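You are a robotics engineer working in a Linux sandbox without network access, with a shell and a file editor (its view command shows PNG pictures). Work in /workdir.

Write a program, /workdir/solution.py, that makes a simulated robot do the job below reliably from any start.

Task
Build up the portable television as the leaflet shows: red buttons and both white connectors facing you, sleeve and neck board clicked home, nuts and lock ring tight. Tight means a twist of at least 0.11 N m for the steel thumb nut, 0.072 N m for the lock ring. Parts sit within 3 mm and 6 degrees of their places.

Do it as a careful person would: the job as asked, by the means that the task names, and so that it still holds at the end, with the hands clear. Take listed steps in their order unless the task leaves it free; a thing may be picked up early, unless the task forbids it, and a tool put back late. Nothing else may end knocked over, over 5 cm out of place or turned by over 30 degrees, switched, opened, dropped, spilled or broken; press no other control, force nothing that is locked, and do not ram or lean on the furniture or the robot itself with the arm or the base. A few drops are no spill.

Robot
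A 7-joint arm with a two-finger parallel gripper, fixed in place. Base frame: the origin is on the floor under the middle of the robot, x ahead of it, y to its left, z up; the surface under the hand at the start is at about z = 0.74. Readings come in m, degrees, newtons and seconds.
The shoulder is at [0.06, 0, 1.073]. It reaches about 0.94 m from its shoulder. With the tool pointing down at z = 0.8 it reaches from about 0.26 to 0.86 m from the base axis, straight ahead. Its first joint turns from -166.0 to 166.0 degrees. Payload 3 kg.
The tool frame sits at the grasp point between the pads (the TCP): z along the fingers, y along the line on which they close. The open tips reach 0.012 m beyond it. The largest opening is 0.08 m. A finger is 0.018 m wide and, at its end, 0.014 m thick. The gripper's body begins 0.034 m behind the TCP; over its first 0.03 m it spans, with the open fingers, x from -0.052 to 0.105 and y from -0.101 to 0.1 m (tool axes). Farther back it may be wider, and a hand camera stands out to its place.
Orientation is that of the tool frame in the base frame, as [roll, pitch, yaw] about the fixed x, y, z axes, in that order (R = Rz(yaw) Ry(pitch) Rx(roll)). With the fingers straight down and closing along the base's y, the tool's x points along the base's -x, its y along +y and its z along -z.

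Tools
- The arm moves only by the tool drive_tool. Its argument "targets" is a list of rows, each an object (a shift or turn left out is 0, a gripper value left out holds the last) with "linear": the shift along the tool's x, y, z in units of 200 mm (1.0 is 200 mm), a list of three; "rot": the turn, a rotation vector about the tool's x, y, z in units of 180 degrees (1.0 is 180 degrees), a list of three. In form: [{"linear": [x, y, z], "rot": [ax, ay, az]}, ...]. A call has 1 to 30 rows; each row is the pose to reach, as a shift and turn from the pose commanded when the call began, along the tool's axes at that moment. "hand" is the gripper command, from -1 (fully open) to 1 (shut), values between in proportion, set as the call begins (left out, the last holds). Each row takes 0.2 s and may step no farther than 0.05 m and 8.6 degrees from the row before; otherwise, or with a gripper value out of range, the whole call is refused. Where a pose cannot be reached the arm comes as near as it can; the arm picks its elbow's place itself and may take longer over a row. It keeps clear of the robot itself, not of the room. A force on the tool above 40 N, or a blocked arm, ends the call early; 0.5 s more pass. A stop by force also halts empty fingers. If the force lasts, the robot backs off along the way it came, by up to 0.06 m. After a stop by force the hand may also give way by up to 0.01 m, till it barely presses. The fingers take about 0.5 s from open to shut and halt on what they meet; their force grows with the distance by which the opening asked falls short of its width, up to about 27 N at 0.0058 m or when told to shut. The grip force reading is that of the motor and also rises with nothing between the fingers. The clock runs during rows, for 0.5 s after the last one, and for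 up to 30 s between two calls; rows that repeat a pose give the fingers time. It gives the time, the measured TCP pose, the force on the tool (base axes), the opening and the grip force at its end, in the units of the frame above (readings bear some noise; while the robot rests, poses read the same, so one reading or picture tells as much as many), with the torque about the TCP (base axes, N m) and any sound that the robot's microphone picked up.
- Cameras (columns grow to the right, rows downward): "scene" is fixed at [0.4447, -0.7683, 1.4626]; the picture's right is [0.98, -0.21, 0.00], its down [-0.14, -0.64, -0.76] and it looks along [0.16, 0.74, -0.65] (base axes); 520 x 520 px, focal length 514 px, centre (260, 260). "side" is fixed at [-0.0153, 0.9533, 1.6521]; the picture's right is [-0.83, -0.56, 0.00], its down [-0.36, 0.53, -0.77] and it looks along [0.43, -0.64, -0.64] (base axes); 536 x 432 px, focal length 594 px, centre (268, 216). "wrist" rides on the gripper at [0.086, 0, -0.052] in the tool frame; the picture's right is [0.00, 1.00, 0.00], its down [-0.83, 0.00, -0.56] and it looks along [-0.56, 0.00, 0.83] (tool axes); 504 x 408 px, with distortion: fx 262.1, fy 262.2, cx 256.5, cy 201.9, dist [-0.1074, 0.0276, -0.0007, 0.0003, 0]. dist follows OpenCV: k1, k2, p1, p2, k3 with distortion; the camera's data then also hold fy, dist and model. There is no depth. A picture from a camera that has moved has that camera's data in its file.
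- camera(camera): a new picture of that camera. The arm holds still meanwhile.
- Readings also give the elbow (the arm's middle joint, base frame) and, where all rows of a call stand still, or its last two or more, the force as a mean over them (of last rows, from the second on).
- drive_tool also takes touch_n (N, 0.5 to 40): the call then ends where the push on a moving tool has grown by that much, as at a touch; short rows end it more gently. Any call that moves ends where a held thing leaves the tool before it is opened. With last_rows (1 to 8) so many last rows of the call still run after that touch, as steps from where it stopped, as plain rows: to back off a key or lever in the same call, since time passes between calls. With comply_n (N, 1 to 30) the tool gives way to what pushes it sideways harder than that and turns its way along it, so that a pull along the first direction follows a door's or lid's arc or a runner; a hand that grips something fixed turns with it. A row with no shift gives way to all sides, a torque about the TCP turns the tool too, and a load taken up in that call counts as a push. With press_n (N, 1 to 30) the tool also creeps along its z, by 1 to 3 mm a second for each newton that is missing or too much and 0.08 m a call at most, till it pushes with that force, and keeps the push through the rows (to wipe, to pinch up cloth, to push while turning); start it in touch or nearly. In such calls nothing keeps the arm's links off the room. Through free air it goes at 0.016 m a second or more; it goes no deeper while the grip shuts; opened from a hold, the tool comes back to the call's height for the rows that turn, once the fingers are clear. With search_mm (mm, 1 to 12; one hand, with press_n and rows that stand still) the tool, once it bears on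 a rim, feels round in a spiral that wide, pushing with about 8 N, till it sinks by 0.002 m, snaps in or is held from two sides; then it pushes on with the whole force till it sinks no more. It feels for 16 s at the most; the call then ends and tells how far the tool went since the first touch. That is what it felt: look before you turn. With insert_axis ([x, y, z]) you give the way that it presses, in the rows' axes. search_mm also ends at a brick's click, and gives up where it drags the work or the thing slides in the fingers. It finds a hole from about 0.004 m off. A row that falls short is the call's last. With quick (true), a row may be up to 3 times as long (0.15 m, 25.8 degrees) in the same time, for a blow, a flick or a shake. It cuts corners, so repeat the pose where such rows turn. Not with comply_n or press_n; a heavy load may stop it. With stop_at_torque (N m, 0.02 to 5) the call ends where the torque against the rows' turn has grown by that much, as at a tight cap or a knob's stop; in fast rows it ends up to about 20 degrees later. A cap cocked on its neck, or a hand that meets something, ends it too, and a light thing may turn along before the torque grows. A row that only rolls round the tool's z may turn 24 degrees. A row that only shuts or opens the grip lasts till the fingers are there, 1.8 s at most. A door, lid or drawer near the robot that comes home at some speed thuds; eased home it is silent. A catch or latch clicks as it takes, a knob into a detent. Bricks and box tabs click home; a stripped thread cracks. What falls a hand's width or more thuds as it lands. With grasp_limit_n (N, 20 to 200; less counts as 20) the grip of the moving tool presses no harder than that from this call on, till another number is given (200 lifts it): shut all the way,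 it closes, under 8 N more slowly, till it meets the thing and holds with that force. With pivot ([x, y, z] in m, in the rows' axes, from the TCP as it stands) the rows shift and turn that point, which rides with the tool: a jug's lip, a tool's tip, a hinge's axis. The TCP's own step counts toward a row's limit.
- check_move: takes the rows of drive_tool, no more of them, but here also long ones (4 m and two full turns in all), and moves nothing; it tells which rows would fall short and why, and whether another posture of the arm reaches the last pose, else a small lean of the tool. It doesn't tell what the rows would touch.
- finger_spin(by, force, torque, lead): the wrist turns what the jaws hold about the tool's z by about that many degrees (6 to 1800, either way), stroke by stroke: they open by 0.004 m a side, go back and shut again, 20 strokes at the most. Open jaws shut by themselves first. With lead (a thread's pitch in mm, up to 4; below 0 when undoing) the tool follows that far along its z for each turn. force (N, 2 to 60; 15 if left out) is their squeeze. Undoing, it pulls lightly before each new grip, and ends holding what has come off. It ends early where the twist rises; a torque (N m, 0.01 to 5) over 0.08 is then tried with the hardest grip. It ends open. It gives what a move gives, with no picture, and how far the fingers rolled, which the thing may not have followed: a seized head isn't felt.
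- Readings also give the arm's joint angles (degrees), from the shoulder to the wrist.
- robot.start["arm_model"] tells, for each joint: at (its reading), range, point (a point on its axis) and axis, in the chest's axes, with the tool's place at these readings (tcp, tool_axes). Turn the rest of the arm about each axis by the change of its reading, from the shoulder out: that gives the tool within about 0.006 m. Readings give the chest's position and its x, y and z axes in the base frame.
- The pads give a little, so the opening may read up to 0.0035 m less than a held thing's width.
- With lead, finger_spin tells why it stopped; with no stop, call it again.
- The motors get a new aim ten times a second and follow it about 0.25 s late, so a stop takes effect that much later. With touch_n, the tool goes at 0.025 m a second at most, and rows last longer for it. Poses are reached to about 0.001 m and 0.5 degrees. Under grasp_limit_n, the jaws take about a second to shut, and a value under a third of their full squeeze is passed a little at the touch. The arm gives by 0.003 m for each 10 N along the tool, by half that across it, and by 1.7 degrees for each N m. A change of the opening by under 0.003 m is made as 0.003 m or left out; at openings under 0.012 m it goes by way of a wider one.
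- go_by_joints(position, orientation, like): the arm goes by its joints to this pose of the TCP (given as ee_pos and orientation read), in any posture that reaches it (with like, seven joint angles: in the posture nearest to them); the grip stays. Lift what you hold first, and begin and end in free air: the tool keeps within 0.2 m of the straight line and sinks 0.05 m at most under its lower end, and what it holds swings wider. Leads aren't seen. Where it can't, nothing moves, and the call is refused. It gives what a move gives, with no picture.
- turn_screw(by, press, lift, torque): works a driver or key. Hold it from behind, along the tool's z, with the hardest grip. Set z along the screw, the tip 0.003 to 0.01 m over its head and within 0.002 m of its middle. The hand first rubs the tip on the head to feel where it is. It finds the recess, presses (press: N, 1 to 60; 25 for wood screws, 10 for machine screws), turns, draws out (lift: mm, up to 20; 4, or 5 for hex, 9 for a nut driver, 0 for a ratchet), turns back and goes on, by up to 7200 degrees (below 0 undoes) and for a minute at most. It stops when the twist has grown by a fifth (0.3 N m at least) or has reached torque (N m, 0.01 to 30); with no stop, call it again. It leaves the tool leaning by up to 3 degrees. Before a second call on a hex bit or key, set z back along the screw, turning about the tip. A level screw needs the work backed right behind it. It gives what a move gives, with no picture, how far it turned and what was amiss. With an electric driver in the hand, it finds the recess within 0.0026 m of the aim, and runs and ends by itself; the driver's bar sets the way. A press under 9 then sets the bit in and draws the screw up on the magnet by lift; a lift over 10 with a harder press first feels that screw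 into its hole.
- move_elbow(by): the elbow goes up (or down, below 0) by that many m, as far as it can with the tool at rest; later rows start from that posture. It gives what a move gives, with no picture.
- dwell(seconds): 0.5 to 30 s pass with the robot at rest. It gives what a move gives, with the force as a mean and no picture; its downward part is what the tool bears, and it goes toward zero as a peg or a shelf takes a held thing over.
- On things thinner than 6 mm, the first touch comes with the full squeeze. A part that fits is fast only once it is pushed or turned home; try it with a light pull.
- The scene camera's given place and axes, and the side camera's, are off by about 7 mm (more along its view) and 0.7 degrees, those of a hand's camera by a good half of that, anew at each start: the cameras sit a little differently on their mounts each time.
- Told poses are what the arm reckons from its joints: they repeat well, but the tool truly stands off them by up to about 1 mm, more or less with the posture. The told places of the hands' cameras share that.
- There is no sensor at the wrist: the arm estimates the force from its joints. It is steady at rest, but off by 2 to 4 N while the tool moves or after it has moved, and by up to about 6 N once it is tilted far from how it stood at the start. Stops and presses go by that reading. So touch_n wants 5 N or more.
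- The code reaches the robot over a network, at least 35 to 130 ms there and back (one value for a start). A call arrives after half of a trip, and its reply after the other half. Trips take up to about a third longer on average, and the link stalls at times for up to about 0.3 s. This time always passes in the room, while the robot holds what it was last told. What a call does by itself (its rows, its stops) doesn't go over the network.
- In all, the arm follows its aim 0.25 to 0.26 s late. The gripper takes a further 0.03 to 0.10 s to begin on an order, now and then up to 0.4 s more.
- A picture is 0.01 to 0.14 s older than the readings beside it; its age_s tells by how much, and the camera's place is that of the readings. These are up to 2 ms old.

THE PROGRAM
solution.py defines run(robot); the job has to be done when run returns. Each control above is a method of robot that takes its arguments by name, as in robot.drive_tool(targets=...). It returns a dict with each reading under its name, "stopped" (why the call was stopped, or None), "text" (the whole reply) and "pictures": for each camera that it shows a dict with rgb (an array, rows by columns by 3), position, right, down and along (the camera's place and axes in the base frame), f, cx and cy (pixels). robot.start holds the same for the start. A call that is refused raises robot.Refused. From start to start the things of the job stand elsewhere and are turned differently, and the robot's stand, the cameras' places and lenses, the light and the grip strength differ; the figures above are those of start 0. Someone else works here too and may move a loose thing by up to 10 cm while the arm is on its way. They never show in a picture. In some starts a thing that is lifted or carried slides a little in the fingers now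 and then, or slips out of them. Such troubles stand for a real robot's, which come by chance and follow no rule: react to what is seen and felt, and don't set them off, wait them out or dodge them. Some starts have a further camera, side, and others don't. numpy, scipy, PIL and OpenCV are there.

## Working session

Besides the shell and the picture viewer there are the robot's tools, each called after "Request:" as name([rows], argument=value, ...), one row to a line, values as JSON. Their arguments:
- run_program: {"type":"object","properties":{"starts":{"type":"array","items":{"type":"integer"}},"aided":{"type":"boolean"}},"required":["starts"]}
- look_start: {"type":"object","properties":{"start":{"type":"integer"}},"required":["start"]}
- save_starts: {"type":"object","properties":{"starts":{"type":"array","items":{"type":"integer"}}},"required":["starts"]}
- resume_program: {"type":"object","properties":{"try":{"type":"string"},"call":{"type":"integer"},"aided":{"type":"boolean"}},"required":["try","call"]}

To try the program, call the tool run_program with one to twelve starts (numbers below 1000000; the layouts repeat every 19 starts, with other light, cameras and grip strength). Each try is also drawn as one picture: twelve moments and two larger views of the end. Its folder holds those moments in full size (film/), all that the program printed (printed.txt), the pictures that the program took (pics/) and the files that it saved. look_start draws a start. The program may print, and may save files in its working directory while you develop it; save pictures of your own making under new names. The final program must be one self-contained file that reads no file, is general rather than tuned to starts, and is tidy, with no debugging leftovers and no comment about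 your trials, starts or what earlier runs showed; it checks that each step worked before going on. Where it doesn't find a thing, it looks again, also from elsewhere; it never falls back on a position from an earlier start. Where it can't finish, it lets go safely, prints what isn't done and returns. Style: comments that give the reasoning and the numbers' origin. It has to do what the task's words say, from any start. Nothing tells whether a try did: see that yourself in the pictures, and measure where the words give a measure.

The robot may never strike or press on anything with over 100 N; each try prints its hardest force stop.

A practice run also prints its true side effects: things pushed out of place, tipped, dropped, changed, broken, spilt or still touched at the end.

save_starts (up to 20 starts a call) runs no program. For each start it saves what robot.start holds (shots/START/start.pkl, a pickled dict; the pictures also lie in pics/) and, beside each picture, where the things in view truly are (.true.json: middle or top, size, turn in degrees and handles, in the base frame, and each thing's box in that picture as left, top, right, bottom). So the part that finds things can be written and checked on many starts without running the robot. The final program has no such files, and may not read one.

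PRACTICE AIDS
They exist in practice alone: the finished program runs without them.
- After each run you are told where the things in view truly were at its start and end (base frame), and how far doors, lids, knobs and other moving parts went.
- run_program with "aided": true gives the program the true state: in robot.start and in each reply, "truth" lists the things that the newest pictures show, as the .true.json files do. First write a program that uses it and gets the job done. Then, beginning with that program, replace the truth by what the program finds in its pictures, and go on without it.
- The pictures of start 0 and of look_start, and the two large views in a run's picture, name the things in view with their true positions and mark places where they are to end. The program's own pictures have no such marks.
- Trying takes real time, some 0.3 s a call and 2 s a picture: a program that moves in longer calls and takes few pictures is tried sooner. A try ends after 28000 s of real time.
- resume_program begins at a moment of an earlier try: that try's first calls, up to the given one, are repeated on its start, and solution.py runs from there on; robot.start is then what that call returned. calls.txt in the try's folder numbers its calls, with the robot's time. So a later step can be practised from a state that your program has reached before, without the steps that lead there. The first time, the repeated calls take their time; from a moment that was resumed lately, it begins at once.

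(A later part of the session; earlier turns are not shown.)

View /workdir/tmp/a.png

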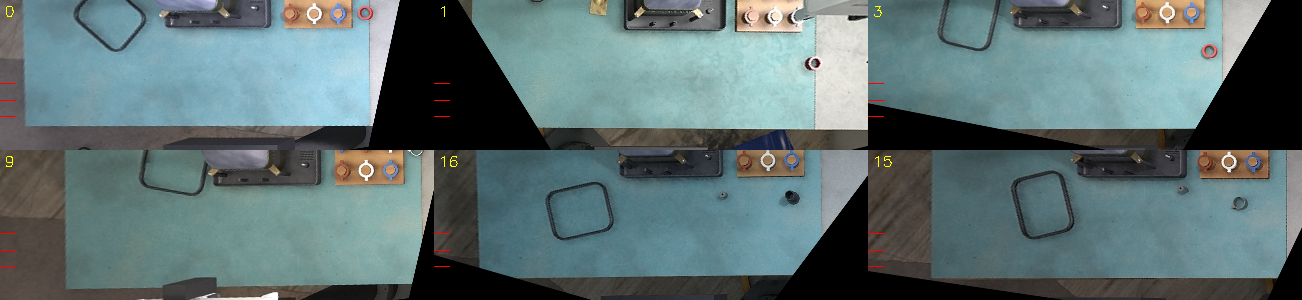

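```bash
cd /workdir && ls && wc -l src/*.py *.py
```

```text
ba.py
geo.py
kin.py
lib0.py
lib1.py
lib2.py
meas.py
montage.py
offline.py
pics
rect.py
runs
shots
solution.py
src
start0
t1.py
t2.py
tmp
tube.py
  150 src/1_geom.py
  243 src/2_arm.py
   49 src/t_world.py
   61 ba.py
   24 geo.py
   38 kin.py
   41 lib0.py
   51 lib1.py
    1 lib2.py
   22 meas.py
   14 montage.py
   15 offline.py
   10 rect.py
   24 solution.py
    9 t1.py
   10 t2.py
   16 tube.py
  778 total
```

```bash
cd /workdir && cat src/1_geom.py src/2_arm.py
```

```text
import itertools

import cv2
import numpy as np
from scipy.optimize import least_squares
from scipy.spatial.transform import Rotation

MM = 0.001
TABLE = 0.74
UP = np.array([0.0, 0.0, 1.0])


class Trouble(Exception):
    """A step did not work."""


# ---------------------------------------------------------------- poses

def pose(at=(0, 0, 0), yaw=0.0, tilt=0.0):
    """4 x 4 pose whose z leans by `tilt` towards the heading `yaw` (degrees)."""
    T = np.eye(4)
    T[:3, :3] = Rotation.from_euler("ZY", [yaw, tilt], degrees=True).as_matrix()
    T[:3, 3] = at
    return T


def tool_pose(at, yaw, tilt=0.0):
    """Fingers down; the hand leans towards `yaw`, its camera is on the opposite, upper side."""
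    return pose(at, yaw, tilt) @ np.diag([-1.0, 1, -1, 1])


def moved(T, by):
    T = T.copy()
    T[:3, 3] += by
    return T


def raised(T, by):
    return moved(T, UP * by)


def inv(T):
    return np.linalg.inv(T)


def apply(T, points):
    return points @ np.swapaxes(T[..., :3, :3], -1, -2) + (T[..., None, :3, 3] if T.ndim > 2 else T[:3, 3])


def twist(x):
    """Pose from a shift (mm) and a rotation vector (degrees)."""
    T = np.eye(4)
    T[:3, :3] = cv2.Rodrigues(np.radians(x[3:6]))[0]
    T[:3, 3] = np.asarray(x[:3]) * MM
    return T


def untwist(T):
    return np.r_[T[:3, 3] / MM, Rotation.from_matrix(T[:3, :3]).as_rotvec(degrees=True)]


def yaw_of(T):
    return np.degrees(np.arctan2(T[1, 0] - T[0, 1], T[0, 0] + T[1, 1]))


def tilt_of(T):
    return np.degrees(np.arccos(np.clip(T[2, 2], -1, 1)))


def wrap(angle, period=360):
    return (angle + period / 2) % period - period / 2


def heading(yaw):
    return np.array([np.cos(np.radians(yaw)), np.sin(np.radians(yaw)), 0.0])


def norm(v):
    return np.linalg.norm(v, axis=-1)


def dot(a, b):
    return (a * b).sum(-1, keepdims=True)


# ---------------------------------------------------------------- shapes

class Solid:
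    """An upright body from z0 to z1, all in mm. Its outline is a circle (one radius) or a rounded
    rectangle (half length, half width, corner radius); `top` tapers it, `hole` pierces it."""

    def __init__(self, z0, z1, size, top=None, hole=None, at=(0, 0), yaw=0, colour=None):
        three = np.ones(3) * MM
        self.z0, self.z1, self.colour = z0 * MM, z1 * MM, colour
        self.low = three * size
        self.high = self.low if top is None else three * top
        self.hole = None if hole is None else three * hole
        self.frame = pose((at[0] * MM, at[1] * MM, 0), yaw)
        self.back = inv(self.frame)
        self.steep = np.cos(np.arctan2(np.abs(self.high - self.low)[:2].max(), self.z1 - self.z0))
        self.reach = norm(self.frame[:2, 3]) + norm(np.maximum(self.low, self.high)[:2])

    @staticmethod
    def flat_distance(p, size):
        corner = size[..., 2]
        u = np.abs(p[..., :2]) - size[..., :2] + corner[..., None]
        return norm(np.maximum(u, 0)) + np.minimum(u.max(-1), 0) - corner

    def outline(self, size, z, count):
        """Points round an outline at the height z, and the outward normals there."""
        a, b, corner = size
        pieces = np.cumsum([0] + [np.pi / 2 * corner, 2 * (a - corner), np.pi / 2 * corner, 2 * (b - corner)] * 2)
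        s = (np.arange(count) + 0.5) / count * pieces[-1]
        phi = np.interp(s, pieces, np.pi / 2 * np.array([0, 1, 1, 2, 2, 3, 3, 4, 4]))
        normals = np.c_[np.cos(phi), np.sin(phi), 0 * phi]
        x = np.interp(s, pieces, (a - corner) * np.array([1, 1, -1, -1, -1, -1, 1, 1, 1]))
        y = np.interp(s, pieces, (b - corner) * np.array([1, 1, 1, 1, -1, -1, -1, -1, 1]))
        return apply(self.frame, np.c_[x, y, z + 0 * x] + corner * normals), normals @ self.frame[:3, :3].T

    def distance(self, points):
        """Signed distance of points (in the frame of the thing) from the surface."""
        p = apply(self.back, points)
        share = np.clip((p[..., 2:] - self.z0) / (self.z1 - self.z0), 0, 1)
        side = self.flat_distance(p, self.low + share * (self.high - self.low)) * self.steep
        if self.hole is not None:
            side = np.maximum(side, -self.flat_distance(p, self.hole))
        end = np.maximum(self.z0 - p[..., 2], p[..., 2] - self.z1)
        return np.hypot(np.maximum(side, 0), np.maximum(end, 0)) + np.minimum(np.maximum(side, end), 0)


class Thing:
    """Solids at a pose (None until it is found). Its origin is the middle of its foot."""

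    def __init__(self, name, solids, at=None):
        self.name, self.solids, self.pose = name, solids, at
        self.reach = max(s.reach for s in solids)
        self.height = max(s.z1 for s in solids)
        self.skin = np.concatenate([s.outline(size, z, int(size[:2].sum() / 0.005) + 4)[0]
                                    for s in solids for size, z in ((s.low, s.z0), (s.high, s.z1))])

    def distance(self, points, far=np.inf):
        """Distance of base-frame points; those clearly beyond `far` are given that value."""
        p = apply(inv(self.pose), points)
        near = (norm(p[..., :2]) < self.reach + far) & (p[..., 2] < self.height + far)
        out = np.broadcast_to(far, near.shape).astype(float)
        if near.any():
            out[near] = np.min([s.distance(p[near]) for s in self.solids], axis=0)
        return out


# ---------------------------------------------------------------- the arm

# Link lengths and joint ranges as robot.start["arm_model"] gives them.
SHOULDER = np.array([0.06, 0.0, 1.073])
UPPER, FORE, CRANK, WRIST, TOOL = 0.316, 0.384, 0.0825, 0.088, 0.207
LIMITS = np.array([[-164, 164], [-99, 99], [-164, 164], [6, 174], [-164, 164], [-33, 179], [-209, 119]])


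def turned(v, axis, degrees):
    a = np.radians(degrees)[..., None]
    return v * np.cos(a) + np.cross(axis, v) * np.sin(a)


def angle(a, b, axis):
    return np.degrees(np.arctan2(dot(np.cross(a, b), axis), dot(a, b)))[..., 0]


def forward(q):
    """Tool poses, joint axes and points on these axes, for rows of joint angles."""
    axes = [np.broadcast_to([0.0, 1, 0], (len(q), 3)), np.broadcast_to(UP, (len(q), 3))]
    for k in range(7):
        axes.append(turned(axes[-2], axes[-1], q[:, k]))
    _, _, _, a3, a4, a5, a6, z, y = axes
    elbow = SHOULDER + UPPER * a3 + CRANK * np.cross(a4, a3)
    wrist = elbow + FORE * a5 - CRANK * np.cross(a4, a5)
    flange = wrist + WRIST * np.cross(z, a6)
    T = np.tile(np.eye(4), (len(q), 1, 1))
    T[:, :3] = np.stack([np.cross(y, z), y, z, flange + TOOL * z], -1)
    return T, np.stack(axes[1:8], 1), np.stack([SHOULDER + 0 * z] * 3 + [elbow, wrist, wrist, flange], 1)


def postures(T, step=4.0):
    """Joint angles that reach the tool pose T: closed form for each sampled angle of the last joint."""
    y, z = T[:3, 1], T[:3, 2]
    flange = T[:3, 3] - TOOL * z - SHOULDER
    q7 = wrap(angle(np.cross(flange, z), y, z) + np.arange(-180, 180, step) + 45) - 45
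    a6 = turned(y, z, -q7)
    u = np.cross(z, a6)
    d = flange - WRIST * u
    upper, fore = np.hypot(UPPER, CRANK), np.hypot(FORE, CRANK)
    found = []
    with np.errstate(invalid="ignore"):
        q4 = (np.arctan2(CRANK, UPPER) + np.arctan2(CRANK, FORE)
              + np.arccos((dot(d, d) - upper ** 2 - fore ** 2) / (2 * upper * fore)))
        along = FORE + UPPER * np.cos(q4) + CRANK * np.sin(q4)
        across = CRANK * (np.cos(q4) - 1) - UPPER * np.sin(q4)
        for bend, side in itertools.product((-1, 1), (1, -1)):
            q6 = np.arctan2(dot(d, u), dot(d, z)) + bend * np.arccos(along / np.hypot(dot(d, u), dot(d, z)))
            a5 = np.cos(q6) * z + np.sin(q6) * u
            x5 = (d - along * a5) / across
            a4, a3 = np.cross(a5, x5), np.cos(q4) * a5 - np.sin(q4) * x5
            q1 = np.arctan2(side * a3[:, 1], side * a3[:, 0])
            a2 = np.c_[-np.sin(q1), np.cos(q1), 0 * q1]
            found.append(np.c_[np.degrees(np.c_[q1, side * np.arccos(a3[:, 2])]), angle(a2, a4, a3),
                               np.degrees(q4), angle(a4, a6, a5), np.degrees(q6), q7])
        q = np.concatenate(found)
        return q[in_range(q)]


def in_range(q):
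    return ((q > LIMITS[:, 0] + 2) & (q < LIMITS[:, 1] - 2)).all(-1)


def between(A, B, step, turn):
    """Poses on the straight way from A to B, at most `step` (m) and `turn` (degrees) apart."""
    x = untwist(inv(A) @ B)
    n = int(max(norm(x[:3]) * MM / step, norm(x[3:]) / turn) - 1e-6) + 1
    return [A @ twist(x * k / n) for k in range(1, n + 1)]


def follow(q, T):
    """Where drive_tool takes the joints for a small step to T: the least change that gets there.
    Also tells which postures did get there."""
    for _ in range(3):
        now, axes, points = forward(q)
        error = np.c_[T[:3, 3] - now[:, :3, 3], np.cross(now[:, :3, :3], T[:3, :3], axis=1).sum(2) / 2]
        J = np.concatenate([np.cross(axes, now[:, None, :3, 3] - points), axes], 2)
        step = J @ np.linalg.solve(J.swapaxes(1, 2) @ J + 1e-6 * np.eye(6), error[..., None])
        q = q + np.degrees(step[..., 0])
    return q, in_range(q) & (norm(error) < MM)


def hand_balls(opening):
    """Balls (x, y, z, radius in the tool frame) that fill the hand, from the task's figures and its
    outline in the pictures: body, the box on its back, camera and bracket, flange, then the fingers."""
    balls = [(x, y, -44, 10) for x in (-10, 10) for y in np.linspace(-91, 91, 14)]
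    balls += [(0, y, z, r) for z, r in ((-62, 25), (-88, 31)) for y in np.linspace(r - 102, 102 - r, 7)]
    balls += [(-42, y, z, 11) for y in (-20, 0, 20) for z in (-65, -86)]
    balls += [(95, 0, -68, 23), (68, 0, -82, 12), (48, 0, -88, 12), (0, -68, -132, 28), (0, 0, -135, 48)]
    half = opening / MM / 2
    balls += [(0, s * (half + y), z, r) for s in (-1, 1) for y, z, r in ((7, 4, 8), (7, -5, 9), (12, -16, 9), (17, -27, 10))]
    return np.array(balls) * MM


def link_balls(axes, points):
    """Balls that fill wrist, forearm and elbow. The forearm joins the wrist from one side,
    where it stands out by 0.13 m."""
    a5, a6, z = axes[:, 4], axes[:, 5], axes[:, 6]
    elbow, wrist, flange = points[:, 3], points[:, 4], points[:, 6]
    balls = [(flange + z * 0.02, 50), (flange - z * 0.03, 52), ((flange + wrist) / 2, 55), (elbow, 90)]
    balls += [(wrist + (side * a6 - back * a5) * MM, r) for back, side, r in
              ((0, 0, 58), (0, 40, 58), (0, 80, 58), (60, 80, 48), (120, 70, 45), (180, 40, 55), (240, 0, 64), (310, 0, 66))]
    return np.stack([b[0] for b in balls], 1), np.array([b[1] for b in balls]) * MM


class Arm:
    """Moves the hand among the known things and keeps track of what it holds."""

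    def __init__(self, robot):
        self.robot = robot
        self.things = []
        self.load = None        # the thing in the fingers
        self.grasp = None       # its pose in the tool frame
        self.read(robot.start)
        self.aim = self.pose    # drive_tool's rows count from the commanded pose, not the measured one

    def read(self, reply):
        self.pose = np.eye(4)
        self.pose[:3, :3] = Rotation.from_euler("xyz", reply["orientation"], degrees=True).as_matrix()
        self.pose[:3, 3] = reply["ee_pos"]
        self.q = np.array([reply["joint angles"]], float)
        self.opening, self.force = reply["opening"], np.array(reply["wrist_force"])
        self.text, self.stopped = reply.get("text") or "", reply.get("stopped")
        if self.load:
            self.load.pose = self.pose @ self.grasp

    # ---- room

    def room(self, centres, radii, skip=()):
        """Least gap between balls (rows x balls x 3) and the things, for each row; 0.05 m is plenty."""
        gap = np.full(centres.shape[:-1], 0.05)
        for thing in self.things:
            if thing.pose is not None and thing is not self.load and thing not in skip:
                gap = np.minimum(gap, thing.distance(centres, radii + 0.05) - radii)
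        return gap.min(-1)

    def hand_room(self, T, opening, touch=()):
        """Room of the hand at the poses T; its fingers may touch the things in `touch`."""
        balls = hand_balls(opening)
        centres, radii = apply(T, balls[:, :3]), balls[:, 3]
        body, fingers = slice(None, -8), slice(-8, None)
        return np.min([self.room(centres[:, body], radii[body]),
                       (centres[:, body, 2] - radii[body] - TABLE).min(-1),
                       self.room(centres[:, fingers], radii[fingers], touch)], axis=0)

    def arm_room(self, q):
        centres, radii = link_balls(*forward(q)[1:])
        return np.minimum(self.room(centres, radii), (centres[..., 2] - radii - TABLE).min(-1))

    def whole_room(self, q):
        T = forward(q)[0]
        gap = np.minimum(self.arm_room(q), self.hand_room(T, self.opening))
        if self.load:
            points = apply(T @ self.grasp, self.load.skin)
            gap = np.min([gap, self.room(points, np.zeros(points.shape[1])), points[..., 2].min(-1) - TABLE], axis=0)
        return gap

    def posture(self, T, *then):
        """The posture at T from which straight moves through `then` keep the links clearest of
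        everything, and of equally good ones the nearest. None if there is none."""
        first = q = postures(T)
        if not len(q):
            return None
        gap, spare = self.arm_room(q), np.minimum(q - LIMITS[:, 0], LIMITS[:, 1] - q).min(1)
        for A, B in zip((T,) + then, then):
            for step in between(A, B, 0.04, 20):
                q, reached = follow(q, step)
                gap = np.where(reached, np.minimum(gap, self.arm_room(q)), -1)
                spare = np.minimum(spare, np.minimum(q - LIMITS[:, 0], LIMITS[:, 1] - q).min(1))
        # In degrees of travel: plain postures and room to the joints' ends are worth a detour.
        cost = (0.3 * np.abs(first - self.q).max(1) + np.abs(first[:, 2]) + 0.3 * np.abs(first[:, 4])
                + 4 * np.maximum(0, 12 - spare) + 4 * (0.05 - gap) / MM)
        best = np.argmin(np.where(gap > 0.008, cost, np.inf))
        return first[best:best + 1] if gap[best] > 0.008 else None

    # ---- moves

    def line(self, *poses, step=0.045, turn=8.0, wait=0, opening=None, **options):
        """Straight moves through the poses, after `wait` rows at rest. True if nothing ended them early."""
        start = self.aim
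        path = [start] * wait + [P for A, B in zip((start,) + poses, poses) for P in between(A, B, step, turn)]
        if opening is not None:
            options["hand"] = float(np.clip(1 - opening / 0.04, -1, 1))
        for first in range(0, len(path), 30):
            part = path[first:first + 30]
            rows = [untwist(inv(self.aim) @ P) for P in part]
            self.read(self.robot.drive_tool(
                targets=[{"linear": (x[:3] / 200).tolist(), "rot": (x[3:] / 180).tolist()} for x in rows], **options))
            if "on the row's line" in self.text:
                way = part[-1][:3, 3] - self.aim[:3, 3]
                self.aim = moved(self.aim, way * ((self.pose - self.aim)[:3, 3] @ way) / max(way @ way, 1e-12))
            elif self.stopped or "out of reach" in self.text or "press_n" in options:
                self.aim = self.pose
            else:
                self.aim = part[-1]
                continue
            return False
        return True

    def fingers(self, opening, **options):
        self.line(wait=1, opening=opening, **options)

    def swing(self, T, q):
        self.read(self.robot.go_by_joints(
            position=T[:3, 3].tolist(), like=q[0].tolist(),
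            orientation=Rotation.from_matrix(T[:3, :3]).as_euler("xyz", degrees=True).tolist()))
        self.aim = self.pose if self.stopped else T
        return not self.stopped

    def climb(self, T, q):
        """Poses and postures straight above T, in steps of 0.03 m, with the room at each."""
        stairs = [(T, q)]
        while stairs[-1][0][2, 3] < 1.2:
            T = raised(T, 0.03)
            q, reached = follow(q, T)
            if not reached[0] or self.arm_room(q)[0] < 0.004:
                break
            stairs.append((T, q))
        return stairs

    def travel(self, T, *then):
        """Go to T: up as far as needed, across by the joints, and down."""
        q = self.posture(T, *then)
        if q is None:
            raise Trouble("a place is out of reach")
        ups, downs = self.climb(self.aim, self.q), self.climb(T, q)
        share = np.linspace(0, 1, 25)[:, None]
        # The gap asked for grows from each end of the swing, since the ends may lie in tight places.
        for i, k in sorted(itertools.product(range(len(ups)), range(len(downs))),
                           key=lambda n: sum(n) + 2 * np.count_nonzero(n) + 0.1 * abs(n[0] - n[1])):
            (A, qa), (B, qb) = ups[i], downs[k]
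            path = qa + share * (qb - qa)
            places = forward(path)[0][:, :3, 3]
            if places[:, 2].min() < min(A[2, 3], B[2, 3]) - 0.04:
                continue
            gone = np.minimum(norm(places - places[0]), norm(places - places[-1]))
            if (self.whole_room(path) > np.minimum(0.006 + 0.3 * gone, 0.025)).all():
                if (not i or self.line(A)) and self.swing(B, qb) and (not k or self.line(T)):
                    return
                raise Trouble("a move was stopped")
        raise Trouble("there is no free way")
```

```bash
cd /workdir && cat src/t_world.py lib2.py offline.py; cat runs/018_start11/solution.py
```

```text
np.set_printoptions(precision=4,suppress=True,linewidth=200)
S=Solid
def tv():
    s=[S(0,6,(100,152.5,10),at=(-5,-37.5)),S(0,15,(100,152.5,10),hole=(96,148,8),at=(-5,-37.5)),S(5,55,(68,87,20)),S(55,110,(66,86,20),top=28),S(100,113,42),S(110,149,26,top=11),S(149,221,11),S(221,232,8)]
    s+=[S(5,41,7,at=(x,y)) for x in(-76,76) for y in (-93,93)]
    return s
SH={'speaker':[S(0,2,(25,59,2)),S(2,28,17)],'loop':[S(0,8,(95,78,35),hole=(87,70,27))],'yoke clamp':[S(0,10,18,hole=15.75),S(0,10,(4,4,0),at=(22,0))],
 'deflection yoke':[S(0,40,36,top=24),S(40,52,15.2)],'nut':[S(0,16,8.8)],'sleeve':[S(0,3,19),S(3,29.5,13.8)],'lock':[S(0,11,20)],'neck board':[S(0,23,(26,26,0))],'pole ring':[S(0,3,21)],'purity':[S(0,3,21)],'button':[S(0,40,(30,3,0))]}
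def world(arm,N):
    T=pose((N[0],N[1],TABLE))
    arm.things=[Thing('set',tv(),T),Thing('pegs',[S(0,22,(90,110,0),at=(-5,-330))],T),Thing('leaflet',[S(0,320,(6,215,0))],T@pose((0.2,-0.23,0),0,27))]
    for t in arm.robot.camera(camera='scene')['truth']:
        for k in SH:
            if k in t['name']:
                P=pose((*t['centre'][:2],t['foot_top_z'][0] if 'loop' not in k else 0.74),t['yaw'])
                if 'clamp' in k: P=P@pose((-0.004,0,0))
                arm.things.append(Thing(t['name'],SH[k],P))
def get(arm,name,n=0): return [t for t in arm.things if name in t.name][n]
def show(a,tag):
    extra=[l[:200] for l in a.text.split('\n') if l.split(':')[0] not in ('time','ee_pos','orientation','wrist_force','torque','opening','grip_force','joint angles','elbow','chest position','chest axes',"joints allow a turn about the tool's z of",'truth','mean force')]
    print(tag,a.text.split('\n')[0],a.pose[:3,3],'yaw %.1f'%yaw_of(a.pose@np.diag([-1.,1,-1,1])),'F',a.force,'w',a.opening,extra)
def tell(a,name,cam='wrist',near=None):
    L=[t for t in a.robot.camera(camera=cam)['truth'] if name in t['name']]
    if near is not None: L=sorted(L,key=lambda t:norm(np.array(t['centre'])-near))[:1]
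    for t in L: print('   TRUTH',*[v for k,v in t.items() if k not in('box','size')])
    return L[0] if L else None
N=np.array([0.625,-0.08,0])
def refresh(a,t,cam='wrist'):
    r=tell(a,t.name,cam,t.pose[:3,3]); P=pose((*r['centre'][:2],r['foot_top_z'][0] if 'loop' not in t.name else r['centre'][2]-0.004),r['yaw'])
    if 'clamp' in t.name: P=P@pose((-0.004,0,0))
    d=norm((P-t.pose)[:3,3]); t.pose=P; return d
def pick(a,t,Gs,w,goal=None,down=0.1):
    for _ in range(3):
        best=None
        for G in Gs:
            T=t.pose@G; r=a.hand_room(np.array([T,raised(T,0.02),raised(T,0.05)]),w,[t]).min()
            if r<0.003 or a.posture(raised(T,0.04),T) is None: continue
            if goal is not None:
                ok=[g for g in goal if a.hand_room((g@G)[None],w,a.things)[0]>0.001 and a.posture(raised(g@G,down),g@G) is not None]
                if not ok: continue
            best=G; break
        if best is None: raise Trouble('no grasp '+t.name)
        a.fingers(w); a.travel(raised(T,0.04),T)
        if refresh(a,t)<0.002: break
    a.line(t.pose@G); a.fingers(0,grasp_limit_n=200); a.load,a.grasp=t,inv(a.pose)@t.pose; show(a,'got '+t.name); a.line(raised(a.aim,0.03))
    return ok[0] if goal is not None else None
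def drop(a,w):
    a.fingers(w); a.load=None
def V(z,yaws=range(0,360,15),tilt=0): return [tool_pose((0,0,z*MM),y,tilt) for y in yaws]
for f in ('1_geom','2_arm','t_world'): exec(open(f'/workdir/src/{f}.py').read())
exec(open('/workdir/lib2.py').read())
import json,glob,time
def truth(n):
    L={}
    for f in sorted(glob.glob(f'/workdir/shots/{n}/pics/*.true.json')):
        d=json.load(open(f))
        for t in (d if isinstance(d,list) else d['things']): L[t['name'],tuple(t['centre'])]=t
    return list(L.values())
class Fake:
    start={'orientation':[180,0,180],'ee_pos':[.4,0,1.1],'joint angles':[22.1, -36.2, 0.4, 148.4, 0.3, 67.8, 22.2],'opening':.08,'wrist_force':[0,0,0]}
    def __init__(s,n): s.n=n
    def camera(s,camera): return {'truth':truth(s.n)}
def neck(n): return np.array([0.625,{0:0.07,3:0.12}.get(n%19,-0.08 if n%19 in(2,6,9,10,11,15) else 0.02),0])
def setup(n):
    a=Arm(Fake(n)); world(a,neck(n)); return a
exec(open('/workdir/lib2.py').read())
def run(robot):
    a=Arm(robot); world(a,N)
    L=get(a,'loop')
    g=pick(a,L,[tool_pose((sx*0.05,sy*0.073,0.0135),0 if sx>0 else 180) for sx in (-1,1) for sy in (-1,1)],0.025,[pose(N+[0,0,0.824],y) for y in (-90,90)],0.17)
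    tell(a,'loop'); T=g@inv(a.grasp); a.travel(raised(T,0.17),T); tell(a,'loop','scene')
    a.line(raised(T,0.01)); a.line(T,touch_n=6); show(a,'loop down'); tell(a,'loop','scene'); drop(a,0.018); a.line(raised(a.aim,0.03)); show(a,'rel'); refresh(a,L,'scene')
    Y=get(a,'deflection')
    g=pick(a,Y,V(55),0.045,[pose(N+[0,0,0.888],-90)]); T=g@inv(a.grasp); a.travel(raised(T,0.1),T); tell(a,'deflection')
    a.line(raised(T,0.06)); a.line(T,touch_n=6); show(a,'yoke down'); tell(a,'deflection'); drop(a,0.045); a.line(raised(a.aim,0.05)); show(a,'rel'); refresh(a,Y)
    C=get(a,'clamp')
    pick(a,C,V(13.5,(0,180,15,-15,165,195)),0.05); T=pose((0.45,-0.15,0.7405),-90)@inv(a.grasp); a.travel(raised(T,0.03),T); a.line(T); drop(a,0.05); a.line(raised(a.aim,0.04)); refresh(a,C)
    G=[tool_pose((0,0,0),y,48)@pose((0.009,0,-0.012)) for y in (0,30,-30,45,180,150,210)]; G=[raised(x,0.001) for x in G]
    g=pick(a,C,G,0.05,[pose(N+[0,0,0.895],-90)]); tell(a,'clamp'); T=g@inv(a.grasp); a.travel(raised(T,0.09),T); tell(a,'clamp'); print(a.q)
    a.line(raised(T,0.02)); tell(a,'clamp'); a.line(raised(T,-0.005),touch_n=6,step=0.003); show(a,'clamp down'); tell(a,'clamp'); drop(a,0.05); a.line(a.aim@pose((0,0,-0.04))); refresh(a,C)
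    Sl=get(a,'sleeve')
    g=pick(a,Sl,V(35),0.045,[pose(N+[0,0,0.906],-90)]); T=g@inv(a.grasp); a.travel(raised(T,0.08),T); tell(a,'sleeve')
    a.line(raised(T,-0.005),touch_n=6); show(a,'sleeve down'); tell(a,'sleeve')
```

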